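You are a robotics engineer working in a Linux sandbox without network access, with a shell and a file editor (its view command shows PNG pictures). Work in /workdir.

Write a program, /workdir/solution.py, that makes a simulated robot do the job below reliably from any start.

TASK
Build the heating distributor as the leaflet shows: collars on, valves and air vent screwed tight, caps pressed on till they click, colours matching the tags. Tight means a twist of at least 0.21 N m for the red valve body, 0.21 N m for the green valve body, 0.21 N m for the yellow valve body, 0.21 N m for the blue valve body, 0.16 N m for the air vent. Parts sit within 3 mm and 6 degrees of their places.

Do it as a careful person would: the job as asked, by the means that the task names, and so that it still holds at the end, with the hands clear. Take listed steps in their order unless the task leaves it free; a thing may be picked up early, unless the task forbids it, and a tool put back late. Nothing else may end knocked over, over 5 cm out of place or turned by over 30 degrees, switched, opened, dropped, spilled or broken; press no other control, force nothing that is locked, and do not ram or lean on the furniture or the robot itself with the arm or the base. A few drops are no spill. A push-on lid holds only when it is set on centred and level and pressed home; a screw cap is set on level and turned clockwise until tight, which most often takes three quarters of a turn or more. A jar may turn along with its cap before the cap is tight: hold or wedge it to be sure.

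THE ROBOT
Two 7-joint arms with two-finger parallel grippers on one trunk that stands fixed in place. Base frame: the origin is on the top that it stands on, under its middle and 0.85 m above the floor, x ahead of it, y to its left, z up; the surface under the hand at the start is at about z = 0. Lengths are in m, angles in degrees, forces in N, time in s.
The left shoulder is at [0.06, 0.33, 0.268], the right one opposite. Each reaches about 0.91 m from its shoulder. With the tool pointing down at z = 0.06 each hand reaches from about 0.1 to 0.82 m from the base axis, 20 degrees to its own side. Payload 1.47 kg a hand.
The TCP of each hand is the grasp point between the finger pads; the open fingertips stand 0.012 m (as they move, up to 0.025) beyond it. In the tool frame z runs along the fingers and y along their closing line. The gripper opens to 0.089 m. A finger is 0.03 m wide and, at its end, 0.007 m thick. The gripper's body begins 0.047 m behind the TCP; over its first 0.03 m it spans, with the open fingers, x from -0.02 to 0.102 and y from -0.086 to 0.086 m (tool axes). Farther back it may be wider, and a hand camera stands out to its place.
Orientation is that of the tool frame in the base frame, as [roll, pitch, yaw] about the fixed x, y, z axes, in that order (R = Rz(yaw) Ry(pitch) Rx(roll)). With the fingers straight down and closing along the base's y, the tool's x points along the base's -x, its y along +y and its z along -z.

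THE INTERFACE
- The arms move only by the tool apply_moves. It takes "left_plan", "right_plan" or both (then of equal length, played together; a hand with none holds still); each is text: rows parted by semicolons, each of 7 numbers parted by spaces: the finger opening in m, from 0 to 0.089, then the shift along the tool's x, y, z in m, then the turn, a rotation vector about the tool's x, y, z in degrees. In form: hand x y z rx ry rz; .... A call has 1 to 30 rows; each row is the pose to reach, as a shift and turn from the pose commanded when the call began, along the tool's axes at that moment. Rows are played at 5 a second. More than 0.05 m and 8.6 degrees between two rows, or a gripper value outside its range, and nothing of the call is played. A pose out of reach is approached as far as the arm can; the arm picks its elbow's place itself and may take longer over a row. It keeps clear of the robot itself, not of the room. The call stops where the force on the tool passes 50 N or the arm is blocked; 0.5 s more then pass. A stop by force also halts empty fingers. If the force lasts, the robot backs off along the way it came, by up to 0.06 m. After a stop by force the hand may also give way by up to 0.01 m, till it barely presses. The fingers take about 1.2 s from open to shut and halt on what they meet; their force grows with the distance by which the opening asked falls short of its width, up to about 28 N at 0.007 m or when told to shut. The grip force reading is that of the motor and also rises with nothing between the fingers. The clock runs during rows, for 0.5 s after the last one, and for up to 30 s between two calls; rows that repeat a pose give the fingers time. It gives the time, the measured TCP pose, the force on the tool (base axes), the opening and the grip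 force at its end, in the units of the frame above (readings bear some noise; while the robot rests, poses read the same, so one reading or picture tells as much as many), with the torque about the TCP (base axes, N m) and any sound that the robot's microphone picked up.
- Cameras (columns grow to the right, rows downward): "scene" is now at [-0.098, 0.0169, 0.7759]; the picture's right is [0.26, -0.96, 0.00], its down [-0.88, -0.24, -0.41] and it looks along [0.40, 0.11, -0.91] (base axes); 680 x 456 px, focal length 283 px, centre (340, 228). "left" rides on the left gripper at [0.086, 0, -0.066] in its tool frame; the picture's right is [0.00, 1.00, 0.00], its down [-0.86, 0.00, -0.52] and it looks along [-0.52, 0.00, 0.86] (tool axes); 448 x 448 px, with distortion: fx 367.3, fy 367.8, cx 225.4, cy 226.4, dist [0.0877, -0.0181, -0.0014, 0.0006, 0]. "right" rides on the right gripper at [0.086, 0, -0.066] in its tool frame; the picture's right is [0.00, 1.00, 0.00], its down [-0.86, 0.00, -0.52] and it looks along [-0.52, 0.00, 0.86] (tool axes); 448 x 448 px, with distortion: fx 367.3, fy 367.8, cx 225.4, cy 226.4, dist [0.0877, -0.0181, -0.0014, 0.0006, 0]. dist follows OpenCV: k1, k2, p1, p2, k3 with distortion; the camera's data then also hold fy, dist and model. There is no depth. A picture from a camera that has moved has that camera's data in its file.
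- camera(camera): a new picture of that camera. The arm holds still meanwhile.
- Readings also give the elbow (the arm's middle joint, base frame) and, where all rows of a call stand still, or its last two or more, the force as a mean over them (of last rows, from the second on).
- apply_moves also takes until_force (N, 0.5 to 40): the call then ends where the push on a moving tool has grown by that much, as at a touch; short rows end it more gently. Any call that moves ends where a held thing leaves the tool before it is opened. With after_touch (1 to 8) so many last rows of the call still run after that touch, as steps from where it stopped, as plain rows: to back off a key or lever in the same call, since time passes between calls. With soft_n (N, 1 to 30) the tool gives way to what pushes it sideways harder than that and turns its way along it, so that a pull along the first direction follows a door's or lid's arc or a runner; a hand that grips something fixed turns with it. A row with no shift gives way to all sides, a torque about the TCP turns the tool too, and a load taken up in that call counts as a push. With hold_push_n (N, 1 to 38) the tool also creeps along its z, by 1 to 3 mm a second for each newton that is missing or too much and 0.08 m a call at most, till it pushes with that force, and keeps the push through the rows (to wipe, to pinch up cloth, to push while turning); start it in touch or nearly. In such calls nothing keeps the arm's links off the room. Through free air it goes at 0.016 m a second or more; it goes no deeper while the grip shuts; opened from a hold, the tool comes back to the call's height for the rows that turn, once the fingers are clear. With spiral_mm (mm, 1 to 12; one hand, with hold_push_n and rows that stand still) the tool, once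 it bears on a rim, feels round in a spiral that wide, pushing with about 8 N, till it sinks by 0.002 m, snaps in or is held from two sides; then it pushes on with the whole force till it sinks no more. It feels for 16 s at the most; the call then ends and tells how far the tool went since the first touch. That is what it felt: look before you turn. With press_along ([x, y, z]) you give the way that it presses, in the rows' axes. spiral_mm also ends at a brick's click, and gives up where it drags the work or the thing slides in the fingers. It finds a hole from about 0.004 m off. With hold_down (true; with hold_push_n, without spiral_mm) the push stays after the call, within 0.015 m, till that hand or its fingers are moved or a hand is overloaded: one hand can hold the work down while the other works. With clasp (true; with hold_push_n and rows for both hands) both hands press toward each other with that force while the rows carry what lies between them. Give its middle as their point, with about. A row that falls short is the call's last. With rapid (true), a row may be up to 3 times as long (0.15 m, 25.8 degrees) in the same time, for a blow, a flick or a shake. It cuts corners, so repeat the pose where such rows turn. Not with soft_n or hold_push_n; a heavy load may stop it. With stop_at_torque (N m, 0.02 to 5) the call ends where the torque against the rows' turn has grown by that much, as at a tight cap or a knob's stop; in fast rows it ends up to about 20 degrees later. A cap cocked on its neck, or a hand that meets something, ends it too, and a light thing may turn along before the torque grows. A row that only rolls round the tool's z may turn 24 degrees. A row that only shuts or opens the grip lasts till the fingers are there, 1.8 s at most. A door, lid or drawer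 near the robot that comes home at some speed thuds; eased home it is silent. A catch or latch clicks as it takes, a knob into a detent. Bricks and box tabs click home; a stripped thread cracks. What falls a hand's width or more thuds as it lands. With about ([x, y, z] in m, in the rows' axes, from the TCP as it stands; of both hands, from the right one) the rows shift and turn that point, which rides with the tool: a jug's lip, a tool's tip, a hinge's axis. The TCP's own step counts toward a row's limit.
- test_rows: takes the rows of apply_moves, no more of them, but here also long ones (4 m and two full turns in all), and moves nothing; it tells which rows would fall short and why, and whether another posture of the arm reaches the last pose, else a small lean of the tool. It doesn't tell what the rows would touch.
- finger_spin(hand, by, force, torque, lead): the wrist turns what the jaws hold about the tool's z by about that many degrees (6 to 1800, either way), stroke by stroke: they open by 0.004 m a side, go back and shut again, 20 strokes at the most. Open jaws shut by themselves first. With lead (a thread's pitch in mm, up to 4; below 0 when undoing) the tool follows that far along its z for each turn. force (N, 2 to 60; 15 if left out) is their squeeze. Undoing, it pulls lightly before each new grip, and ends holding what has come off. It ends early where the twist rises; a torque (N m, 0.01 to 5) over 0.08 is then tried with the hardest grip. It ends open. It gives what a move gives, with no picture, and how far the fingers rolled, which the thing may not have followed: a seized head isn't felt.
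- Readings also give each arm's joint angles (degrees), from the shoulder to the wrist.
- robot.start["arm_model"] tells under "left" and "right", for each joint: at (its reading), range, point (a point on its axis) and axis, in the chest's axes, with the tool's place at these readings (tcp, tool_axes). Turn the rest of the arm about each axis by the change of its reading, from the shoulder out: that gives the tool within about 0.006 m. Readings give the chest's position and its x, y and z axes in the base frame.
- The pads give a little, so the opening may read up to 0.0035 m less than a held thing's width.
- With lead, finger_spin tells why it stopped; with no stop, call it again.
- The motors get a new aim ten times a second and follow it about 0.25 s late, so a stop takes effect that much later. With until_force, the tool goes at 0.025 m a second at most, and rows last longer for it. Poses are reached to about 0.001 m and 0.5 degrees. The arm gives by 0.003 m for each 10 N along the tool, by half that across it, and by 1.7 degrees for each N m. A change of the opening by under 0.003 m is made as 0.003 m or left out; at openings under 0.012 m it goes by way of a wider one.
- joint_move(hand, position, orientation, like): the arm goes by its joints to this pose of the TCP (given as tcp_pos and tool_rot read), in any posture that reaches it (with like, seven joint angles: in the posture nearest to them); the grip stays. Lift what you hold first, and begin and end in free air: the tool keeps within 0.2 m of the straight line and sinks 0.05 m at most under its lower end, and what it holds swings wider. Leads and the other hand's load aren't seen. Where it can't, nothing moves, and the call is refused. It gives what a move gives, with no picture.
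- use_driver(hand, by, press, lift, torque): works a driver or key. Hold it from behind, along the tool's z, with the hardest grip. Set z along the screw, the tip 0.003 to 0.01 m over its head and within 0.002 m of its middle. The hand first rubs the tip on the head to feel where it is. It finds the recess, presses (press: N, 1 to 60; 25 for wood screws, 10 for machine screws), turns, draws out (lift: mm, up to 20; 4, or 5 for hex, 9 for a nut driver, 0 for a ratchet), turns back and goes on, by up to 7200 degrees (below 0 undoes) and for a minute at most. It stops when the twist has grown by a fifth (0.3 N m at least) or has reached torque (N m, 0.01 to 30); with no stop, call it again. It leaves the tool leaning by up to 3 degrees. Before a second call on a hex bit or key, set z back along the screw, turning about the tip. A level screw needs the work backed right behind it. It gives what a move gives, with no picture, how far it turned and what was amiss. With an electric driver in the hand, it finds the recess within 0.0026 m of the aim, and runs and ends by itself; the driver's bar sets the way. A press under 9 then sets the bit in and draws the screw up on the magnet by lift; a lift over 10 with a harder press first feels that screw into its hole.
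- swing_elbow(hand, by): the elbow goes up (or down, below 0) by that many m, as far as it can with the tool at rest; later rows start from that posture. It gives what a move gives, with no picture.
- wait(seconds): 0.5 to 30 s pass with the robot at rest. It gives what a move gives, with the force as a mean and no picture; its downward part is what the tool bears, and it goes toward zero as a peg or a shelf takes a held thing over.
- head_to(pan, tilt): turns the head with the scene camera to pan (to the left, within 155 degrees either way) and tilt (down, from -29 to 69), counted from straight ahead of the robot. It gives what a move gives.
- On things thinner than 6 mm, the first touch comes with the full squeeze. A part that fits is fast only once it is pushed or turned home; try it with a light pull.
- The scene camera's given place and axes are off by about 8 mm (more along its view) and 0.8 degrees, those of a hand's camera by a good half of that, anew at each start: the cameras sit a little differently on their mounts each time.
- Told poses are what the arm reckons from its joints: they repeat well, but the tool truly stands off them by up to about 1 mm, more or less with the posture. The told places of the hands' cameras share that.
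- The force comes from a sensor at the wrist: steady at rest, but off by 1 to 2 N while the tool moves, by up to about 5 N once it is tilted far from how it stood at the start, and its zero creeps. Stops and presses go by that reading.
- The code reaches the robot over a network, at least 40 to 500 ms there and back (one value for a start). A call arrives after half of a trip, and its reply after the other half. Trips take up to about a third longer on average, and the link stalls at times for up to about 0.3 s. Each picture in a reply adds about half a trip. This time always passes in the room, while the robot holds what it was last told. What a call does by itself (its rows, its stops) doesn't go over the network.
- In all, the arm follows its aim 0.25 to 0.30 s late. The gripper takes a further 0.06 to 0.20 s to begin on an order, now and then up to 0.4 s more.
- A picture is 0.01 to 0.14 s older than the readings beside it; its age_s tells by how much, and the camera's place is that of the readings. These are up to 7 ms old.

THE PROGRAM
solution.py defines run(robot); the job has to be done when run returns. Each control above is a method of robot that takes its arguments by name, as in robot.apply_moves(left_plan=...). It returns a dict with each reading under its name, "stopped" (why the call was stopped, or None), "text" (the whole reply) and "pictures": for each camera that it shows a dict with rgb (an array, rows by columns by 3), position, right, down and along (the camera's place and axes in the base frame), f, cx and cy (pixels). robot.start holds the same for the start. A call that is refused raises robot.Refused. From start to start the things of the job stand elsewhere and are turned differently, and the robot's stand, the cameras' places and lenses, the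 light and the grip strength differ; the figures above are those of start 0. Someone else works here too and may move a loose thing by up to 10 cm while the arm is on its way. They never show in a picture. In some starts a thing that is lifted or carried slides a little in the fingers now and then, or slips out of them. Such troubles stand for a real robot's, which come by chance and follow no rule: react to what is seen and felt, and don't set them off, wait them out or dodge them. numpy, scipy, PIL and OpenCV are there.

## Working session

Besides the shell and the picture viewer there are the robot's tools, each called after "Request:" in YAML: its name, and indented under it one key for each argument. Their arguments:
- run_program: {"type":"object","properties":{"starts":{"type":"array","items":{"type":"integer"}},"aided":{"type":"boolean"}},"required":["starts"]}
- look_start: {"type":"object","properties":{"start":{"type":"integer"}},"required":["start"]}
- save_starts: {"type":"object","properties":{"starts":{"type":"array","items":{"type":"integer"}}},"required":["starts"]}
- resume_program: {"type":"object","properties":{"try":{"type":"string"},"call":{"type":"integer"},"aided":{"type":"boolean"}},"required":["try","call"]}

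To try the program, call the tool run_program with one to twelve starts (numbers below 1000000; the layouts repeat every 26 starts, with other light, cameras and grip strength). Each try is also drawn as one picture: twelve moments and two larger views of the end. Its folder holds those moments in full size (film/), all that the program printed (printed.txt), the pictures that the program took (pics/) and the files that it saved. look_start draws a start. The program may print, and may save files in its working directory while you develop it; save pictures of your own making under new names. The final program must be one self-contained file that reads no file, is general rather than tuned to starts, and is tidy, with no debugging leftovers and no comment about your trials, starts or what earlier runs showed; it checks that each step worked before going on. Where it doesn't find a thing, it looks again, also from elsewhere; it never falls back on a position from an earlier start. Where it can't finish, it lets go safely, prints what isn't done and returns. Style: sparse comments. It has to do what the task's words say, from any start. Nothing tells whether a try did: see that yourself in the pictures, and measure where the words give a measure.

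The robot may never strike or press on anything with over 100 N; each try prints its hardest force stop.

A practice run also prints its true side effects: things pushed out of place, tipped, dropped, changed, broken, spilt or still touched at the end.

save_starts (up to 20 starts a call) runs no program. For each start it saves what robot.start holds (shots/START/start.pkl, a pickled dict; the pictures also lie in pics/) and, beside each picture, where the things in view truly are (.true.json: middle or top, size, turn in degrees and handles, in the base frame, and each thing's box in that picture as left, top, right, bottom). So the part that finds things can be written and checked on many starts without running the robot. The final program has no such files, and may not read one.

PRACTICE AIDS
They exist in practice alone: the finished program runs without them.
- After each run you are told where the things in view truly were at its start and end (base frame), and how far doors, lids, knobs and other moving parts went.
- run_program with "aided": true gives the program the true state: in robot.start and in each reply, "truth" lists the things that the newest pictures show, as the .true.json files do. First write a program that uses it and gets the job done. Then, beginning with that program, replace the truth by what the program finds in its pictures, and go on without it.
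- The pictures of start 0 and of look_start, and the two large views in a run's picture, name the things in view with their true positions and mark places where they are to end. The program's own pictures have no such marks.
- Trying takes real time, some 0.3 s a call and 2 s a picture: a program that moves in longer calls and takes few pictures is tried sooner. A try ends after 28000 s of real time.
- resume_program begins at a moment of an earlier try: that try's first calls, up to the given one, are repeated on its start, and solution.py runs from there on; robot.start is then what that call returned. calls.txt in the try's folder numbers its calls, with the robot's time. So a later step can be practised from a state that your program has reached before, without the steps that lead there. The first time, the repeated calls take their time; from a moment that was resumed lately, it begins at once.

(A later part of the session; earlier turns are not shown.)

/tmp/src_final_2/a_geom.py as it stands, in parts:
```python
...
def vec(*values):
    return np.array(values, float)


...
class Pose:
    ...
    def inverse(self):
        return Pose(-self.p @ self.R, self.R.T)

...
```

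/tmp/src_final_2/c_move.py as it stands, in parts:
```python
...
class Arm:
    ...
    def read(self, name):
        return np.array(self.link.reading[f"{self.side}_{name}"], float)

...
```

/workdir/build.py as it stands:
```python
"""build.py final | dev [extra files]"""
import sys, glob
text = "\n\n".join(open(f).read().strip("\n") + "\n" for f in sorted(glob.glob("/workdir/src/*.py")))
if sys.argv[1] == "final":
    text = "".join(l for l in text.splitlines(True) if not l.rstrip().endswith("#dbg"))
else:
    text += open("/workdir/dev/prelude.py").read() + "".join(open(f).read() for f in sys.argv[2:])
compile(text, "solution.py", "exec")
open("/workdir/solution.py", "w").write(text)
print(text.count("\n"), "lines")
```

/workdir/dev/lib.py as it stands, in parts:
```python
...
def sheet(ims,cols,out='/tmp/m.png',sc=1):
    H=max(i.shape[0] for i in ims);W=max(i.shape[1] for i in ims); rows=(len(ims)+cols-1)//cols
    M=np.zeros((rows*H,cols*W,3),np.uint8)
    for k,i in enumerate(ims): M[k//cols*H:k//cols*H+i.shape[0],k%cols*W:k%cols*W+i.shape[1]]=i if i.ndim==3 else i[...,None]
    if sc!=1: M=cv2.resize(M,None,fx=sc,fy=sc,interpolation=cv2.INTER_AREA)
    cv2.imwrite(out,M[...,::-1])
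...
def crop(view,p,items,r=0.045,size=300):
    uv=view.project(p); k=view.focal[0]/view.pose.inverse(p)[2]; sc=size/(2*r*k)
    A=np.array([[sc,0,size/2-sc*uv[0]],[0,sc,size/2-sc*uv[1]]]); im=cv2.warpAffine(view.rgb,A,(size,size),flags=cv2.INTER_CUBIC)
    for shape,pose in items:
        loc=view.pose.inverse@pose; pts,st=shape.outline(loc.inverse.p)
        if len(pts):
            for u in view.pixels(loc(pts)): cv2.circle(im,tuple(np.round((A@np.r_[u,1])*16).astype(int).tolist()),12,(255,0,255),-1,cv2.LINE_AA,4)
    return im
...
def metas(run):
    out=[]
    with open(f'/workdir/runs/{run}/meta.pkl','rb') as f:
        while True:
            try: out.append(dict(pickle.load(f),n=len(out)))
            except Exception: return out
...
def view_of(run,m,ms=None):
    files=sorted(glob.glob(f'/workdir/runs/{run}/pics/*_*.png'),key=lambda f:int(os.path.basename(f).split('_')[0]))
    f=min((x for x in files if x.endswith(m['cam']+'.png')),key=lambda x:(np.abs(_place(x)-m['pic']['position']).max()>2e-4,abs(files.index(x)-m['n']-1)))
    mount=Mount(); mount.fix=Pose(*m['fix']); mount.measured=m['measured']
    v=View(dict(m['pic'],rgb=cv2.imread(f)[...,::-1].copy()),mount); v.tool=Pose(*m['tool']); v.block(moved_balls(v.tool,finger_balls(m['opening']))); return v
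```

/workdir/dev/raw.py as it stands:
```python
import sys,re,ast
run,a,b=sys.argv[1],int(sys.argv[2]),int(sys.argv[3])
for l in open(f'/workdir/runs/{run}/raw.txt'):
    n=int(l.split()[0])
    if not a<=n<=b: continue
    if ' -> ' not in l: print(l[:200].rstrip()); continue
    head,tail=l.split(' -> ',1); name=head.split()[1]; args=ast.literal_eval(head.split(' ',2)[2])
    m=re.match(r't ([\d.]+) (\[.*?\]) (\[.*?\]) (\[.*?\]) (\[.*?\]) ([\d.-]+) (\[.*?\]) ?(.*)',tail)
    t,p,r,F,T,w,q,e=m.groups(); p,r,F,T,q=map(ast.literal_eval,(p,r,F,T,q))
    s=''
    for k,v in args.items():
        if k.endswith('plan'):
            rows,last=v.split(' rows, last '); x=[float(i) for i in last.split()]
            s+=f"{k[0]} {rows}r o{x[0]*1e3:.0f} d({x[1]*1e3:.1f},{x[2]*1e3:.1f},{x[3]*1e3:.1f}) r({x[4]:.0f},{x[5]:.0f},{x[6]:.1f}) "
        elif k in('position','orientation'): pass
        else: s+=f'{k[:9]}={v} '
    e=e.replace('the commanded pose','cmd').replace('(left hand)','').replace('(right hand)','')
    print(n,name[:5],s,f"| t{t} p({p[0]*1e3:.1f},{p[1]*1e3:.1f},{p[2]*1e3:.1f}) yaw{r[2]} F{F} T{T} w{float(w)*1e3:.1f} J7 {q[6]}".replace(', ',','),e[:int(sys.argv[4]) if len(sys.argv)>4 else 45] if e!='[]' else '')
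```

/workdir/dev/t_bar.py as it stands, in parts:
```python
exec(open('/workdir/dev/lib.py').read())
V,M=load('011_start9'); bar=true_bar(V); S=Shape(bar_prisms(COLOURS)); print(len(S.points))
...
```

Request:
run_program:
  starts: [694003,413523,971990,91904]
  aided: true

```text
start 694003: the program ran to its end; ended at 1150 s after 565 calls; force stops 0; side effects: none; picture: runs/040_start694003/film.png
truly, at the start (base frame, m): distributor bar middle [0.27, -0.02, 0.044], turned -50.0 degrees; seal collar middle [0.267, 0.428, 0.009], turned 72.0 degrees; seal collar middle [0.256, 0.338, 0.009], turned -90.0 degrees; seal collar middle [0.259, 0.29, 0.009], turned 21.0 degrees; seal collar middle [0.227, 0.194, 0.009], turned 121.0 degrees; red valve body middle [0.336, 0.271, 0.028], turned -90.0 degrees; red valve cap middle [0.368, -0.515, 0.017], turned 69.0 degrees; green valve body middle [0.336, 0.405, 0.028], turned -90.0 degrees; green valve cap middle [0.271, -0.46, 0.017], turned 132.0 degrees; yellow valve body middle [0.361, 0.226, 0.018], turned 158.0 degrees; yellow valve cap middle [0.345, -0.451, 0.017], turned -32.0 degrees; blue valve body middle [0.336, 0.338, 0.028], turned -90.0 degrees; blue valve cap middle [0.279, -0.4, 0.017], turned 96.0 degrees; air vent middle [0.333, -0.321, 0.019], turned -81.0 degrees; noodle pot middle [0.58, -0.035, 0.151], turned -90.0 degrees; canister lever middle [0.429, -0.163, 0.062], turned to 0.0 degrees (shut 0.0, open 45.0)
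truly, at the end (base frame, m): distributor bar middle [0.27, -0.02, 0.044], turned -51.0 degrees; seal collar middle [0.284, -0.036, 0.071], turned 113.0 degrees; seal collar middle [0.247, 0.009, 0.071], turned -134.0 degrees; seal collar middle [0.21, 0.053, 0.071], turned 15.0 degrees; seal collar middle [0.321, -0.08, 0.071], turned -147.0 degrees; red valve body middle [0.21, 0.054, 0.099], turned 102.0 degrees; red valve cap middle [0.368, -0.515, 0.017], turned 69.0 degrees; green valve body middle [0.246, 0.009, 0.099], turned -128.0 degrees; green valve cap middle [0.271, -0.46, 0.017], turned 132.0 degrees; yellow valve body middle [0.283, -0.036, 0.099], turned 34.0 degrees; yellow valve cap middle [0.345, -0.451, 0.017], turned -32.0 degrees; blue valve body middle [0.32, -0.081, 0.099], turned -177.0 degrees; blue valve cap middle [0.279, -0.4, 0.017], turned 96.0 degrees; air vent middle [0.14, -0.293, 0.015], turned -128.0 degrees; leaflet middle [0.286, -0.786, 0.133], turned -91.0 degrees; noodle block middle [0.52, -0.63, 0.041], turned -80.0 degrees
truly, parts that move: canister lever turns from 0 (shut) to 45 (open) degrees: 0 at the start, 0 to 0 on the way, 0 at the end; camping stove knob turns from 0 (shut) to 150 (open) degrees: 0 at the start, 0 to 0 on the way, 0 at the end; rice cooker cook button slides from 0 (shut) to 3 (open) mm: -0 at the start, -0 to -0 on the way, -0 at the end; rice cooker cancel button slides from 0 (shut) to 3 (open) mm: -0 at the start, -0 to -0 on the way, -0 at the end; lid lock handle turns from 0 (shut) to 90 (open) degrees: 0 at the start, 0 to 0 on the way, 0 at the end; rice cooker lid turns from 0 (shut) to 92 (open) degrees: -0 at the start, -0 to -0 on the way, -0 at the end; canister cover turns from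 0 (shut) to 88 (open) degrees: -0 at the start, -0 to -0 on the way, -0 at the end; kitchen scale tare button slides from 0 (shut) to 2 (open) mm: -0 at the start, -0 to -0 on the way, -0 at the end
the collar slipped out of the fingers; trying again
the collar is not home; trying again
the collar is not home; trying again
the red valve slipped out of the fingers; trying again
the red valve is not home; trying again
the air vent slipped out of the fingers; trying again
the air vent is not home; trying again
the fingers did not get round the air vent; trying again
the fingers did not get round the air vent; trying again
the fingers did not get round the air vent; trying again
the fingers did not get round the air vent; trying again
the fingers did not get round the air vent; trying again
the fingers did not get round the air vent; trying again
the fingers did not get round the air vent; trying again
the fingers did not get round the air vent; trying again
the fingers did not get round the air vent; trying again
the fingers did not get round the air vent; trying again
the fingers did not get round the air vent; trying again
the fingers did not get round the air vent; trying again
Not done: air vent, red cap, green cap, yellow cap, blue cap

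start 413523: the program ran to its end; ended at 785 s after 388 calls; force stops 0; side effects: none; picture: runs/040_start413523/film.png
truly, at the start (base frame, m): distributor bar middle [0.211, 0.107, 0.044], turned -177.0 degrees; seal collar middle [0.258, 0.607, 0.009], turned -56.0 degrees; seal collar middle [0.269, 0.528, 0.009], turned 127.0 degrees; seal collar middle [0.214, 0.495, 0.009], turned -155.0 degrees; red valve body middle [0.356, 0.46, 0.018], turned 37.0 degrees; red valve cap middle [0.227, -0.257, 0.017], turned 73.0 degrees; green valve body middle [0.273, 0.466, 0.018], turned 169.0 degrees; green valve cap middle [0.308, -0.232, 0.017], turned 14.0 degrees; yellow valve body middle [0.348, 0.386, 0.018], turned -81.0 degrees; yellow valve cap middle [0.227, -0.117, 0.017], turned 139.0 degrees; blue valve body middle [0.317, 0.606, 0.018], turned 143.0 degrees; blue valve cap middle [0.337, -0.097, 0.017], turned -152.0 degrees; air vent middle [0.208, -0.171, 0.019], turned -24.0 degrees; canister lever middle [0.429, 0.037, 0.062], turned to 0.0 degrees (shut 0.0, open 45.0); noodle pot middle [0.58, 0.165, 0.151], turned -90.0 degrees; canister cover middle [0.598, -0.02, 0.083], turned to -0.0 degrees (shut 0.0, open 88.0)
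truly, at the end (base frame, m): distributor bar middle [0.211, 0.107, 0.044], turned -177.0 degrees; seal collar middle [0.306, 0.111, 0.071], turned 141.0 degrees; seal collar middle [0.354, -0.085, 0.019], turned -52.0 degrees; seal collar middle [0.248, 0.109, 0.071], turned -152.0 degrees; seal collar middle [0.189, 0.105, 0.071], turned -116.0 degrees; red valve body middle [0.356, 0.46, 0.018], turned 37.0 degrees; red valve cap middle [0.227, -0.257, 0.017], turned 73.0 degrees; green valve body middle [0.273, 0.466, 0.018], turned 169.0 degrees; green valve cap middle [0.308, -0.232, 0.017], turned 14.0 degrees; yellow valve body middle [0.348, 0.386, 0.018], turned -79.0 degrees; yellow valve cap middle [0.227, -0.117, 0.017], turned 139.0 degrees; blue valve body middle [0.317, 0.606, 0.018], turned 143.0 degrees; blue valve cap middle [0.337, -0.099, 0.017], turned -154.0 degrees; air vent middle [0.208, -0.171, 0.019], turned -17.0 degrees; leaflet middle [0.296, -0.582, 0.133], turned -90.0 degrees; rice cooker cancel button middle [0.49, 0.551, 0.075], slid to -0.0 (shut 0.0, open 0.003)
truly, parts that move: canister lever turns from 0 (shut) to 45 (open) degrees: 0 at the start, 0 to 0 on the way, 0 at the end; canister cover turns from 0 (shut) to 88 (open) degrees: -0 at the start, -0 to -0 on the way, -0 at the end; rice cooker cancel button slides from 0 (shut) to 3 (open) mm: -0 at the start, -0 to -0 on the way, -0 at the end; rice cooker cook button slides from 0 (shut) to 3 (open) mm: -0 at the start, -0 to -0 on the way, -0 at the end; kitchen scale tare button slides from 0 (shut) to 2 (open) mm: -0 at the start, -0 to -0 on the way, -0 at the end; camping stove knob turns from 0 (shut) to 150 (open) degrees: 0 at the start, 0 to 0 on the way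, 0 at the end; lid lock handle turns from 0 (shut) to 90 (open) degrees: 0 at the start, 0 to 0 on the way, 0 at the end; rice cooker lid turns from 0 (shut) to 92 (open) degrees: -0 at the start, -0 to -0 on the way, -0 at the end
the collar slipped out of the fingers; trying again
the collar is not home; trying again
a collar can't be found
Not done: collar, red valve, green valve, yellow valve, blue valve, air vent, red cap, green cap, yellow cap, blue cap

start 971990: the program ran to its end; ended at 2004 s after 835 calls; force stops 0; side effects: none; picture: runs/040_start971990/film.png
truly, at the start (base frame, m): distributor bar middle [0.226, 0.045, 0.044], turned 44.0 degrees; seal collar middle [0.257, 0.518, 0.009], turned -116.0 degrees; seal collar middle [0.256, 0.438, 0.009], turned -90.0 degrees; seal collar middle [0.241, 0.34, 0.009], turned 128.0 degrees; seal collar middle [0.253, 0.284, 0.009], turned -154.0 degrees; red valve body middle [0.32, 0.345, 0.018], turned -14.0 degrees; red valve cap middle [0.285, -0.4, 0.017], turned -3.0 degrees; green valve body middle [0.357, 0.52, 0.018], turned -62.0 degrees; green valve cap middle [0.225, -0.17, 0.017], turned -64.0 degrees; yellow valve body middle [0.322, 0.287, 0.018], turned 146.0 degrees; yellow valve cap middle [0.333, -0.324, 0.017], turned -75.0 degrees; blue valve body middle [0.325, 0.415, 0.018], turned -111.0 degrees; blue valve cap middle [0.334, -0.384, 0.017], turned 150.0 degrees; air vent middle [0.237, -0.249, 0.019], turned -9.0 degrees; noodle pot middle [0.58, 0.065, 0.151], turned -90.0 degrees; canister lever middle [0.429, -0.063, 0.062], turned to 0.0 degrees (shut 0.0, open 45.0)
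truly, at the end (base frame, m): distributor bar middle [0.227, 0.045, 0.044], turned 44.0 degrees; seal collar middle [0.158, -0.02, 0.071], turned -154.0 degrees; seal collar middle [0.201, 0.02, 0.071], turned 26.0 degrees; seal collar middle [0.241, 0.059, 0.071], turned 157.0 degrees; seal collar middle [0.284, 0.101, 0.071], turned -109.0 degrees; red valve body middle [0.159, -0.021, 0.099], turned -23.0 degrees; red valve cap middle [0.159, -0.021, 0.123], turned -35.0 degrees; green valve body middle [0.2, 0.019, 0.099], turned -136.0 degrees; green valve cap middle [0.2, 0.019, 0.123], turned -80.0 degrees; yellow valve body middle [0.242, 0.06, 0.099], turned -120.0 degrees; yellow valve cap middle [0.242, 0.06, 0.123], turned 116.0 degrees; blue valve body middle [0.284, 0.1, 0.099], turned -123.0 degrees; blue valve cap middle [0.284, 0.1, 0.123], turned -106.0 degrees; air vent middle [0.321, 0.136, 0.094], turned -63.0 degrees; leaflet middle [0.273, -0.677, 0.133], turned -88.0 degrees; rice cooker cancel button middle [0.49, 0.451, 0.075], slid to -0.0 (shut 0.0, open 0.003)
truly, parts that move: canister lever turns from 0 (shut) to 45 (open) degrees: 0 at the start, 0 to 0 on the way, 0 at the end; camping stove knob turns from 0 (shut) to 150 (open) degrees: 0 at the start, 0 to 0 on the way, 0 at the end; rice cooker cancel button slides from 0 (shut) to 3 (open) mm: -0 at the start, -0 to -0 on the way, -0 at the end; kitchen scale tare button slides from 0 (shut) to 2 (open) mm: -0 at the start, -0 to -0 on the way, -0 at the end; rice cooker cook button slides from 0 (shut) to 3 (open) mm: -0 at the start, -0 to -0 on the way, -0 at the end; lid lock handle turns from 0 (shut) to 90 (open) degrees: 0 at the start, 0 to 0 on the way, 0 at the end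; rice cooker lid turns from 0 (shut) to 92 (open) degrees: -0 at the start, -0 to -0 on the way, -0 at the end
the collar slipped out of the fingers; trying again
the collar is not home; trying again
the collar is not home; trying again
the yellow valve slipped out of the fingers; trying again
the yellow valve is not home; trying again
the air vent slipped out of the fingers; trying again
the air vent is not home; trying again
the yellow cap slipped out of the fingers; trying again
the yellow cap is not home; trying again
The distributor is built.

start 91904: the program ran to its end; ended at 951 s after 448 calls; force stops 0; side effects: none; picture: runs/040_start91904/film.png
truly, at the start (base frame, m): distributor bar middle [0.238, -0.153, 0.044], turned -101.0 degrees; seal collar middle [0.224, 0.303, 0.009], turned 82.0 degrees; seal collar middle [0.277, 0.254, 0.009], turned 132.0 degrees; seal collar middle [0.224, 0.173, 0.009], turned 124.0 degrees; seal collar middle [0.247, 0.105, 0.009], turned -91.0 degrees; red valve body middle [0.305, 0.154, 0.018], turned 56.0 degrees; green valve body middle [0.337, 0.324, 0.018], turned 78.0 degrees; green valve cap middle [0.341, -0.377, 0.017], turned -124.0 degrees; yellow valve body middle [0.353, 0.123, 0.018], turned 57.0 degrees; yellow valve cap middle [0.268, -0.558, 0.017], turned -105.0 degrees; blue valve body middle [0.36, 0.227, 0.018], turned -3.0 degrees; blue valve cap middle [0.319, -0.451, 0.017], turned -82.0 degrees; air vent middle [0.34, -0.526, 0.019], turned 170.0 degrees; noodle pot middle [0.58, -0.135, 0.151], turned -90.0 degrees; rice cooker cook button middle [0.49, 0.179, 0.075], slid to -0.0 (shut 0.0, open 0.003); camping stove knob middle [0.435, -0.32, 0.05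], turned to 0.0 degrees (shut 0.0, open 150.0)
truly, at the end (base frame, m): distributor bar middle [0.238, -0.153, 0.044], turned -101.0 degrees; seal collar middle [0.234, -0.173, 0.071], turned 178.0 degrees; seal collar middle [0.257, -0.06, 0.071], turned 152.0 degrees; seal collar middle [0.245, -0.116, 0.071], turned -158.0 degrees; seal collar middle [0.252, 0.045, 0.015], turned 74.0 degrees; red valve body middle [0.305, 0.154, 0.018], turned 56.0 degrees; red valve cap middle [0.215, -0.467, 0.017], turned -173.0 degrees; green valve body middle [0.337, 0.324, 0.018], turned 78.0 degrees; green valve cap middle [0.341, -0.377, 0.017], turned -124.0 degrees; yellow valve body middle [0.353, 0.123, 0.018], turned 57.0 degrees; yellow valve cap middle [0.268, -0.558, 0.017], turned -105.0 degrees; blue valve body middle [0.36, 0.227, 0.018], turned -3.0 degrees; blue valve cap middle [0.319, -0.451, 0.017], turned -82.0 degrees; air vent middle [0.34, -0.526, 0.019], turned 170.0 degrees; small blue tray middle [0.286, -0.49, 0.006], turned -93.0 degrees; leaflet middle [0.281, -0.869, 0.133], turned -90.0 degrees
truly, parts that move: rice cooker cook button slides from 0 (shut) to 3 (open) mm: -0 at the start, -0 to -0 on the way, -0 at the end; camping stove knob turns from 0 (shut) to 150 (open) degrees: 0 at the start, 0 to 0 on the way, 0 at the end; lid lock handle turns from 0 (shut) to 90 (open) degrees: 0 at the start, 0 to 0 on the way, 0 at the end; rice cooker lid turns from 0 (shut) to 92 (open) degrees: -0 at the start, -0 to -0 on the way, -0 at the end; kitchen scale tare button slides from 0 (shut) to 2 (open) mm: -0 at the start, -0 to -0 on the way, -0 at the end; rice cooker cancel button slides from 0 (shut) to 3 (open) mm: -0 at the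 start, -0 to -0 on the way, -0 at the end; canister lever turns from 0 (shut) to 45 (open) degrees: 0 at the start, 0 to 0 on the way, 0 at the end; canister cover turns from 0 (shut) to 88 (open) degrees: -0 at the start, -0 to -0 on the way, -0 at the end
the collar slipped out of the fingers; trying again
the collar is not home; trying again
the collar was not gripped; trying again
the collar is not where it was; trying again
the collar is not where it was; trying again
a collar can't be found
Not done: collar, red valve, green valve, yellow valve, blue valve, air vent, red cap, green cap, yellow cap, blue cap
```

```bash
cd /workdir; export OMP_NUM_THREADS=1 OPENBLAS_NUM_THREADS=1; grep -A40 "DROP air" runs/040_start694003/log.txt | grep -v "bar \[" | cut -c1-200; echo; grep -v "bar \[" runs/040_start91904/log.txt | grep -A60 DROP | grep -v "\[\] call" | cut -c1-200 | head -70; sed -n 60,90p dev/lib.py
```

```text
DROP air vent off [-6. -4.  0.] call 469
TROUBLE the air vent slipped out of the fingers call 471
t 948.4 call 472 [2, 2, 2, 2, 2, 2, 2, 2, 1, 0, 0, 0, 0]
   inspect air vent edge 0.26 paint 0.0 dz 6.4
   inspect air vent edge 0.27 paint 0.0 dz 6.3
   inspect air vent edge 0.21 paint 0.0 dz 8.0
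   inspect air vent edge 0.2 paint 0.0 dz 9.9
TROUBLE the air vent is not home call 479
t 958.2 call 479 [2, 2, 2, 2, 2, 2, 2, 2, 0, 0, 0, 0, 0]
   search [ 0.35 -0.12  0.  ] [] call 485
   search [ 0.27 -0.06  0.  ] [] call 487
   search [ 0.27 -0.24  0.  ] [('air vent', [0.142, -0.292, 0.015], [-0.8, 0.7, 0.0], 0.03)] call 489
   search [0.27 0.12 0.  ] [] call 492
   search [ 0.27 -0.42  0.  ] [('air vent', [0.141, -0.293, 0.015], [-0.8, 0.6, 0.0], 0.22)] call 495
t 990.9 call 495 [2, 2, 2, 2, 2, 2, 2, 2, 0, 0, 0, 0, 0]
   hover air vent [(0.14, [-0.7, -1.0, 0.0])]
   grasp r r air vent [ 0.1406 -0.2945  0.015 ] [-0.79  0.61  0.  ] toll 205 room 7.0 open 0.044 tilt 45 False
TROUBLE the fingers did not get round the air vent call 499
t 1006.5 call 501 [2, 2, 2, 2, 2, 2, 2, 2, 0, 0, 0, 0, 0]
   hover air vent [(0.51, [-1.4, -0.8, 0.0])]
   grasp r r air vent [ 0.1392 -0.2953  0.015 ] [-0.76  0.65  0.  ] toll 245 room 7.0 open 0.044 tilt 32 False
TROUBLE the fingers did not get round the air vent call 505
t 1017.4 call 506 [2, 2, 2, 2, 2, 2, 2, 2, 0, 0, 0, 0, 0]
   hover air vent [(0.55, [0.6, -0.0, 0.0])]
   grasp r r air vent [ 0.1398 -0.2953  0.015 ] [-0.78  0.63  0.  ] toll 250 room 7.0 open 0.044 tilt 45 False
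TROUBLE the fingers did not get round the air vent call 512
t 1034.5 call 514 [2, 2, 2, 2, 2, 2, 2, 2, 0, 0, 0, 0, 0]
   hover air vent [(0.45, [-0.8, 0.5, 0.0])]
   grasp r r air vent [ 0.139  -0.2948  0.015 ] [-0.78  0.63  0.  ] toll 290 room 7.0 open 0.044 tilt 32 False
TROUBLE the fingers did not get round the air vent call 518
t 1046.0 call 519 [2, 2, 2, 2, 2, 2, 2, 2, 0, 0, 0, 0, 0]
   hover air vent [(0.41, [-0.2, 0.2, 0.0])]
   grasp r r air vent [ 0.1388 -0.2946  0.015 ] [-0.78  0.63  0.  ] toll 304 room 7.0 open 0.044 tilt 45 False

DROP collar off [-40. -33.   0.] call 88
TROUBLE the collar slipped out of the fingers call 90
t 184.4 call 91 [2, 1, 0, 0, 0, 0, 0, 0, 0, 0, 0, 0, 0]
   inspect collar edge 0.67 paint 0.0 dz -3.0
   inspect collar edge 0.58 paint 0.0 dz -1.0
   inspect collar edge 0.49 paint 0.0 dz -0.8
TROUBLE the collar is not home call 98
t 195.1 call 98 [2, 0, 0, 0, 0, 0, 0, 0, 0, 0, 0, 0, 0]
   search [0.27 0.12 0.  ] [('collar', [0.224, 0.174, 0.009], [0.0, 0.0, 1.0], 0.56)] call 112
   search [0.27 0.3  0.  ] [('collar', [0.223, 0.175, 0.009], [0.0, 0.0, 1.0], 0.54), ('collar', [0.224, 0.304, 0.009], [0.0, 0.0, 1.0], 0.4)] call 118
   search [0.27 0.48 0.  ] [('collar', [0.223, 0.305, 0.009], [0.0, 0.0, 1.0], 0.51)] call 124
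t 273.0 call 134 [2, 0, 0, 0, 0, 0, 0, 0, 0, 0, 0, 0, 0]
   hover collar [(0.72, [-0.0, -1.1, 0.0])]
   grasp l l collar [0.2234 0.1738 0.009 ] [0. 0. 1.] toll 20 room 7.0 open 0.045 tilt 0 False
   lift 0.5
   held collar [(0.73, [-0.8, 0.6, -0.1, -0.4, -0.0]), (0.73, [-1.1, 0.6, 0.3, -1.3, -0.0])] 
   set_on collar x -0.037 aim [0. 0.] at [ 0.4 -0.8 65.8] touched True stud [ 0.2444 -0.1162  0.    ]
   inspect collar edge 0.76 paint 0.99 dz 0.9
t 317.4 call 154 [2, 2, 0, 0, 0, 0, 0, 0, 0, 0, 0, 0, 0]
   hover collar [(0.61, [-0.1, -0.6, 0.0])]
   grasp l l collar [0.2233 0.3035 0.009 ] [0. 0. 1.] toll 36 room 5.4 open 0.045 tilt 12 False
TROUBLE the collar was not gripped call 160
t 340.6 call 163 [2, 2, 0, 0, 0, 0, 0, 0, 0, 0, 0, 0, 0]
   hover collar []
TROUBLE the collar is not where it was call 165
t 342.6 call 165 [2, 2, 0, 0, 0, 0, 0, 0, 0, 0, 0, 0, 0]
   hover collar [(0.61, [0.0, -0.3, 0.0])]
   grasp l l collar [0.2297 0.2333 0.009 ] [0. 0. 1.] toll 30 room 7.0 open 0.045 tilt 12 False
   lift 0.2
   held collar [(0.92, [1.4, -0.5, 0.3, 0.1, 0.0]), (0.92, [0.9, -0.5, 0.9, -0.0, 0.0])] 
   set_on collar x 0.021 aim [0. 0.] at [ 0.4  0.3 65.4] touched True stud [ 0.2332 -0.1727  0.    ]
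   inspect collar edge 0.81 paint 1.0 dz -0.6
t 381.0 call 181 [2, 2, 2, 0, 0, 0, 0, 0, 0, 0, 0, 0, 0]
   hover collar []
TROUBLE the collar is not where it was call 185
t 395.9 call 186 [2, 2, 2, 0, 0, 0, 0, 0, 0, 0, 0, 0, 0]
t 472.5 call 225 [2, 2, 2, 0, 0, 0, 0, 0, 0, 0, 0, 0, 0]
    out=[]
    with open(f'/workdir/runs/{run}/meta.pkl','rb') as f:
        while True:
            try: out.append(dict(pickle.load(f),n=len(out)))
            except Exception: return out
import functools,json
@functools.cache
def _place(f): return np.array(json.load(open(f[:-4]+'.json'))['position'])
def view_of(run,m,ms=None):
    files=sorted(glob.glob(f'/workdir/runs/{run}/pics/*_*.png'),key=lambda f:int(os.path.basename(f).split('_')[0]))
    f=min((x for x in files if x.endswith(m['cam']+'.png')),key=lambda x:(np.abs(_place(x)-m['pic']['position']).max()>2e-4,abs(files.index(x)-m['n']-1)))
    mount=Mount(); mount.fix=Pose(*m['fix']); mount.measured=m['measured']
    v=View(dict(m['pic'],rgb=cv2.imread(f)[...,::-1].copy()),mount); v.tool=Pose(*m['tool']); v.block(moved_balls(v.tool,finger_balls(m['opening']))); return v
```

```bash
cd /workdir; export OMP_NUM_THREADS=1 OPENBLAS_NUM_THREADS=1; python3 dev/raw.py 040_start694003 496 519 120 | cut -c1-270; cat > /tmp/t10.py <<'EOF'
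exec(open('/workdir/dev/lib.py').read())
ims=[]
for run,p,frm,n in (('040_start694003',vec(.14,-.293,.015),480,6),('040_start413523',vec(.354,-.085,.019),80,12),('040_start91904',vec(.252,.045,.015),92,12)):
    got=[]
    for m in metas(run):
        if m['call']<frm: continue
        cam=Pose(m['pic']['position'],np.array([m['pic'][k] for k in ('right','down','along')]).T); l=cam.inverse(p)
        if l[2]>0 and np.abs(l[:2]/l[2]).max()<0.5: got.append(m)
    for m in got[:n]:
        v=view_of(run,m); im=crop(v,p,[],0.05 if n>6 else 0.09,280); cv2.putText(im,f"{run[9:]} {m['call']}",(5,20),0,0.6,(255,0,0),2); ims.append(im)
sheet(ims,6)
EOF
python3 /tmp/t10.py
```

```text
496 joint hand=right  | t994.5 p(274.7,-395.1,175.1) yaw142.5 F[-0.3,-0.3,0.2] T[0.05,-0.05,-0.06] w44.1 J7 -157.8 
497 camer camera=right  | t994.5 p(274.7,-395.1,175.1) yaw142.5 F[-0.3,-0.3,0.2] T[0.05,-0.05,-0.06] w44.1 J7 -157.8 
498 apply r 2r o44 d(4.1,-1.6,18.4) r(-0,-0,-0.0)  | t997.4 p(261.4,-386.7,165.5) yaw142.7 F[-0.1,-0.1,0.4] T[0.02,-0.04,-0.02] w44.1 J7 -155.4 
499 apply r 18r o44 d(0.8,-0.2,191.1) r(0,0,0.0) until_for=5  | t1003.8 p(183.3,-327.4,67.7) yaw142.6 F[-0.2,-0.2,0.4] T[0.03,-0.04,-0.05] w44.1 J7 -153.5 ["right hand out of reach, approached as far as the arm can: row 6 (row 6: the arm would meet the robot's body; sho
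500 apply r 2r o44 d(0.0,0.0,-31.4) r(0,0,0.0)  | t1004.9 p(200.9,-340.8,90.0) yaw142.6 F[0.0,-0.7,0.1] T[0.1,0.0,-0.07] w44.1 J7 -153.0 
501 apply r 5r o44 d(73.7,0.1,-74.8) r(0,0,0.0)  | t1006.5 p(201.2,-341.4,195.4) yaw142.6 F[-0.4,-0.2,-0.2] T[0.07,-0.03,-0.07] w44.1 J7 -141.8 
502 joint hand=right  | t1008.3 p(245.1,-301.2,174.6) yaw133.6 F[-0.5,-0.1,0.1] T[0.05,-0.07,-0.02] w44.1 J7 -119.5 
503 camer camera=right  | t1008.3 p(245.1,-301.2,174.6) yaw133.6 F[-0.5,-0.1,0.1] T[0.05,-0.07,-0.02] w44.1 J7 -119.5 
504 apply r 2r o44 d(2.9,-5.2,14.7) r(-1,1,2.7)  | t1011.0 p(232.7,-303.3,165.1) yaw130.4 F[-0.1,-0.2,0.2] T[0.06,-0.03,-0.03] w44.1 J7 -117.2 
505 apply r 17r o44 d(-0.1,-0.2,148.7) r(0,0,0.0) until_for=5  | t1015.9 p(180.2,-299.6,78.9) yaw130.5 F[-0.1,-0.2,0.2] T[0.05,-0.03,-0.02] w44.1 J7 -117.1 ["right hand out of reach, approached as far as the arm can: row 5 (row 5: the arm would meet the robot's body; sh
506 apply r 4r o44 d(38.3,-32.9,-81.8) r(0,0,0.0)  | t1017.4 p(178.8,-299.4,175.6) yaw130.5 F[-0.5,0.2,0.0] T[0.02,-0.07,0.0] w44.1 J7 -112.4 
507 joint hand=right  | t1019.1 p(243.2,-308.1,175.1) yaw130.4 F[-0.8,-0.2,0.4] T[0.06,-0.13,-0.04] w44.1 J7 -118.6 
508 camer camera=right  | t1019.1 p(243.2,-308.1,175.1) yaw130.4 F[-0.8,-0.2,0.4] T[0.06,-0.13,-0.04] w44.1 J7 -118.6 
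509 apply r 6r o44 d(-70.3,-46.6,-2.4) r(-16,19,-12.8)  | t1023.3 p(257.7,-389.5,165.4) yaw141.1 F[-0.1,-0.2,0.6] T[0.0,-0.06,-0.03] w44.1 J7 -154.5 
510 apply r 1r o44 d(-0.5,-0.5,-0.2) r(-0,1,0.0)  | t1024.2 p(257.9,-389.6,165.3) yaw141.3 F[-0.2,-0.1,0.3] T[0.01,-0.03,-0.03] w44.1 J7 -155.4 
511 apply r 1r o44 d(-0.4,-0.6,-0.1) r(0,-0,0.2)  | t1025.1 p(257.6,-390.6,164.2) yaw141.3 F[-0.3,-0.1,0.1] T[0.04,-0.04,-0.03] w44.1 J7 -155.7 
512 apply r 18r o44 d(-0.6,-0.0,189.8) r(0,0,0.0) until_for=5  | t1031.4 p(182.6,-329.6,68.5) yaw141.3 F[-0.4,-0.4,0.3] T[0.06,-0.07,-0.08] w44.1 J7 -153.8 ["right hand out of reach, approached as far as the arm can: row 6 (row 6: the arm would meet the robot's body; sh
513 apply r 2r o44 d(0.0,0.0,-30.5) r(0,0,0.0)  | t1032.7 p(199.9,-344.0,90.1) yaw141.3 F[-0.1,-0.3,0.4] T[0.04,-0.03,-0.04] w44.1 J7 -153.5 
514 apply r 5r o44 d(74.4,0.3,-73.9) r(0,0,0.0)  | t1034.5 p(200.5,-343.4,195.1) yaw140.9 F[-0.2,-0.3,0.2] T[0.06,-0.03,-0.05] w44.1 J7 -141.8 
515 joint hand=right  | t1037.1 p(243.9,-305.1,175.1) yaw132.0 F[-0.7,0.1,0.3] T[0.02,-0.11,-0.01] w44.1 J7 -121.9 
516 camer camera=right  | t1037.1 p(243.9,-305.1,175.1) yaw132.0 F[-0.7,0.1,0.3] T[0.02,-0.11,-0.01] w44.1 J7 -121.9 
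517 apply r 2r o44 d(6.3,0.2,14.7) r(0,-0,0.1)  | t1039.7 p(232.3,-299.9,165.5) yaw131.9 F[-0.4,-0.2,0.5] T[0.05,-0.08,-0.02] w44.1 J7 -120.4 
518 apply r 17r o44 d(0.1,0.6,148.9) r(0,0,0.0) until_for=5  | t1044.5 p(179.6,-297.7,78.1) yaw131.9 F[-0.5,0.1,0.3] T[0.03,-0.09,0.0] w44.1 J7 -120.4 ["right hand out of reach, approached as far as the arm can: row 5 (row 5: the arm would meet the robot's body; short b
519 apply r 4r o44 d(38.2,-33.5,-82.5) r(0,0,0.0)  | t1046.0 p(178.6,-297.7,174.5) yaw131.9 F[-0.5,-0.4,0.1] T[0.1,-0.07,-0.05] w44.1 J7 -116.0 
```

View /tmp/m.png

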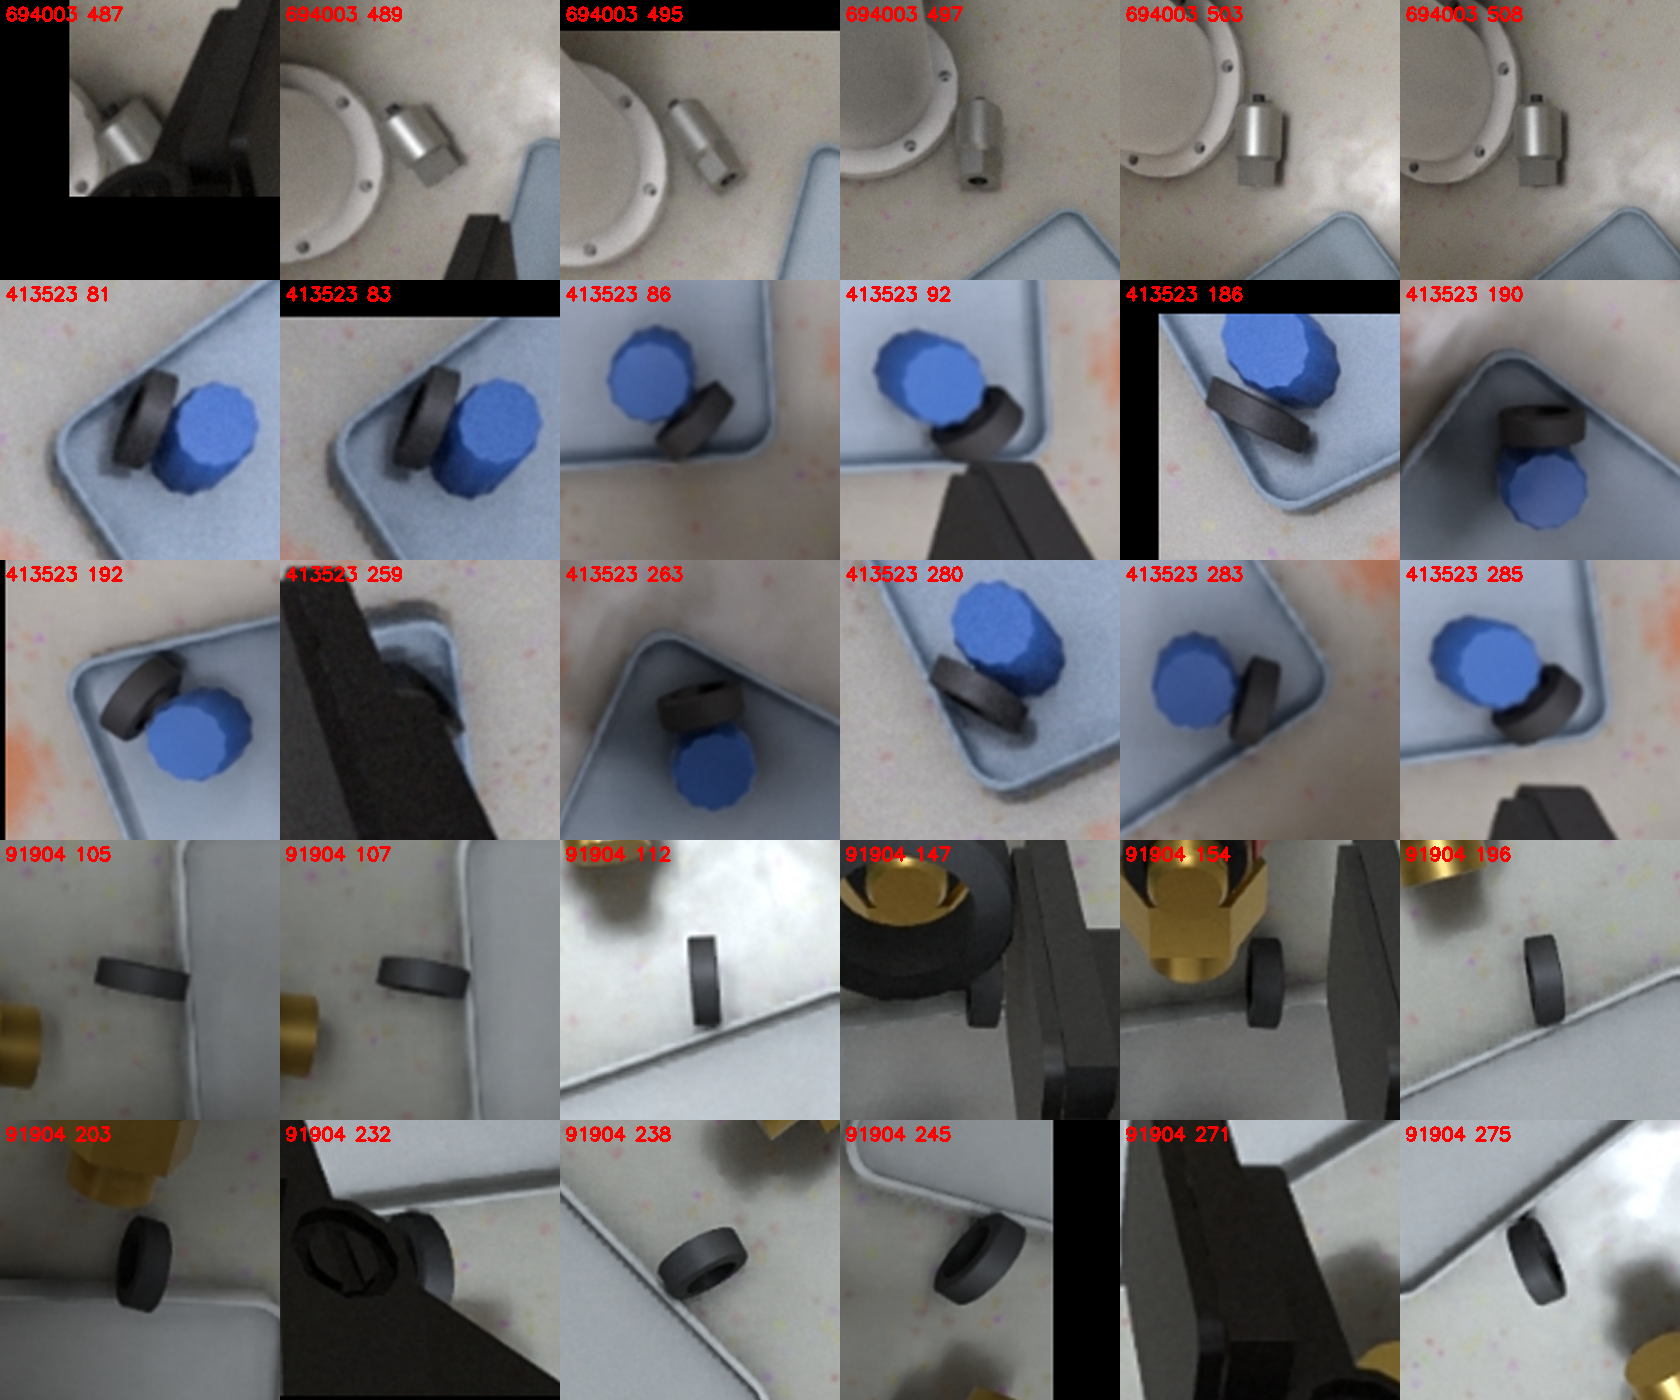

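```bash
cd /workdir; sed -n 1,75p src/b_arm.py; sed -n 120,153p src/b_arm.py
```

```text
# ---------------------------------------------------------------- the robot

OPEN = 0.089
CAMERA_AT = vec(0.086, 0, -0.066)
CAMERA_ALONG = vec(-0.5174, 0, 0.8557)
CAMERA_DIP = 58.85
PARKED = vec(11, -34, -42, 116, -22, 90)


class Trouble(Exception):
    """A step did not work out; the caller looks again and tries anew."""


class Refusal(Trouble):
    """The robot declined a call, and nothing moved."""


class Impasse(Exception):
    """The job can't be finished."""


def fingertip(opening):
    """How far the fingertips stand beyond the TCP."""
    return np.interp(opening, [0, 0.03, 0.045, 0.06, OPEN], [0.025, 0.025, 0.0238, 0.0215, 0.0125])


def finger_balls(opening):
    tip, inner = fingertip(opening), opening / 2
    balls = []
    for side in (-1, 1):
        for x in (-0.0135, -0.0068, 0, 0.0068, 0.0135):
            for out, back in ((0.0015, 0.0015), (0.0055, 0.0015), (0.0035, 0.008), (0.0105, 0.0145)):
                balls.append((x, side * (inner + out), tip - back, 0.002 if back != 0.008 else 0.004))
        for x in (-0.009, 0, 0.009):
            balls += [(x, side * (inner + 0.006), tip - back, 0.0075) for back in (0.02, 0.03, 0.04)]
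        knuckle = vec(0, side * (inner + 0.011), tip - 0.046)
        elbow = vec(0, side * (0.046 + 0.37 * opening), -0.046 - 0.22 * opening)
        balls += [(*(knuckle + k * (elbow - knuckle)), 0.013) for k in (0, 0.33, 0.66, 1)]
    return np.array(balls)


BODY_BALLS = np.array(
    [(0, y, -0.068, 0.027) for y in (-0.03, -0.01, 0.01, 0.03)]
    + [(0, y, z, r) for y in (-0.018, 0.018) for z, r in ((-0.095, 0.038), (-0.125, 0.042))]
    + [(0, 0, z, 0.047) for z in (-0.155, -0.185)]
    + [(x, y, z, 0.012) for x, z in ((0.094, -0.066), (0.102, -0.080), (0.078, -0.075), (0.087, -0.089))
       for y in (-0.011, 0.011)]
    + [(0.07, 0, -0.098, 0.012), (0.05, 0, -0.112, 0.012)]
    + [(-0.051, y, z, 0.014) for y in (-0.011, 0.011) for z in (-0.087, -0.107)])


def hand_balls(opening):
    return np.vstack([finger_balls(opening), BODY_BALLS])


def hand_room(poses, opening, solids):
    """The hand's least gap to the solids and to the table, at each pose."""
    hand = hand_balls(opening)
    centres = hand[:, :3] @ vec(*(pose.R.T for pose in poses)) + vec(*(pose.p for pose in poses))[:, None]
    balls = np.concatenate([centres, np.broadcast_to(hand[:, 3:], (len(poses), len(hand), 1))], 2)
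    return np.minimum(clearance(balls, solids), (balls[..., 2] - hand[:, 3])[:, hand[:, 3] > 0.01].min(1) - 0.008)


def backed(pose, z):
    """The tool drawn back along its fingers to this height."""
    return pose + pose.axis * (z - pose.p[2]) / pose.axis[2]


def look_pose(target, distance, heading, dip):
    R = tool_axes(heading, dip - CAMERA_DIP)
    return Pose(target - R @ (distance * CAMERA_ALONG + CAMERA_AT), R)


class Chain:
    """Kinematics and outline of one arm, for many postures at once."""

    def solve(self, pose, seeds, rounds=40):
        """Postures near the seeds, and which of them reach the pose (one for all, or one for each)."""
        q = np.array(seeds, float)
        aim_p, aim_R = np.broadcast_to(pose.p, (len(q), 3)), np.broadcast_to(pose.R, (len(q), 3, 3))
        off = np.ones(len(q), bool)
        for _ in range(rounds):
            rows = np.flatnonzero(off)
            frames = self.frames(q[rows])
            p, R = self.tool_at(frames)
            error = np.c_[aim_p[rows] - p, 0.3 * Rotation.from_matrix(aim_R[rows] @ R.transpose(0, 2, 1)).as_rotvec()]
            off[rows] = np.linalg.norm(error, axis=1) > 5e-4
            if not off.any():
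                break
            axes = np.stack([f[0] @ a for f, a in zip(frames, self.axes)], 1)
            arms = p[:, None] - np.stack([f[2] for f in frames], 1)
            J = np.concatenate([np.cross(axes, arms), 0.3 * axes], 2)
            damped = J.transpose(0, 2, 1) @ J + 2e-4 * np.eye(6)
            step = np.degrees(J @ np.linalg.solve(damped, error[:, :, None]))[..., 0]
            q[rows] += step * np.minimum(1, 25 / (np.abs(step).max(1, keepdims=True) + 1e-9))
            q[:, 6] = wrap(q[:, 6])
            q[:, :6] = np.clip(q[:, :6], self.limits[:6, 0] + 4, self.limits[:6, 1] - 4)
        return q, ~off & (np.abs(q[:, 6]) < self.limits[6, 1] - 4)

    def balls(self, q, tool_balls):
        """The balls of each link and, last, those of the hand."""
        frames = self.frames(q)
        placed = []
        for (R, t, _), link in zip(frames, self.links + [moved_balls(self.tool, tool_balls)]):
            centres = link[:, :3] @ R.transpose(0, 2, 1) + t[:, None]
            placed.append(np.concatenate([centres, np.broadcast_to(link[:, 3:], (len(q), len(link), 1))], 2))
        return placed
```

```bash
cd /workdir && python3 build.py final && wc -l solution.py && diff <(cat /tmp/final_2.py) solution.py
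```

```text
2075 lines
2075 solution.py
1645c1645
<         part.handled, self.lost = part.handled + 1, part.middle
---
>         part.handled, self.lost, self.link.heard = part.handled + 1, part.middle, ""
1883d1882
<             self.link.heard = ""
1900c1899
<     def verify(self, arm, seat):
---
>     def verify(self, arm, seat, fastened=True):
1910c1909
<         seat.state = max(states, default=SET_ON)
---
>         seat.state = min(max(states, default=SET_ON), DONE if fastened else SET_ON)
1929c1928
<             return self.verify(arm, seat)
---
>             return self.verify(arm, seat, fastened=kind is COLLAR)
1976a1976,1983
>     def note_loss(self, arm):
>         """A part that is lost over the bar may have landed on its place, so that is visited first."""
>         for seat in self.bench.seats:
>             near = flat_distance(self.bench.bar(seat.pose.p), arm.pose.p) < 0.1
>             if near and seat.state == EMPTY and seat.kind is arm.held.kind:
>                 seat.state, seat.z = SET_ON, seat.start
>         self.lost, self.in_vain, arm.held = arm.pose.p, 0, None
> 
1978,1980c1985
<         if arm.lost_hold:
<             self.lost, self.in_vain, arm.held = arm.pose.p, 0, None
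<         if arm.held and anywhere:
---
>         if arm.held and anywhere and not arm.lost_hold:
1982,1983c1987,1989
<             self.lost, self.in_vain, arm.held = arm.pose.p, 0, None
<         if not arm.held and arm.opening == 0 and arm.pose.p[2] < HOVER_Z - 0.02:
---
>         if arm.held and anywhere or arm.lost_hold:
>             self.note_loss(arm)
>         if not arm.held and arm.opening == 0:
```

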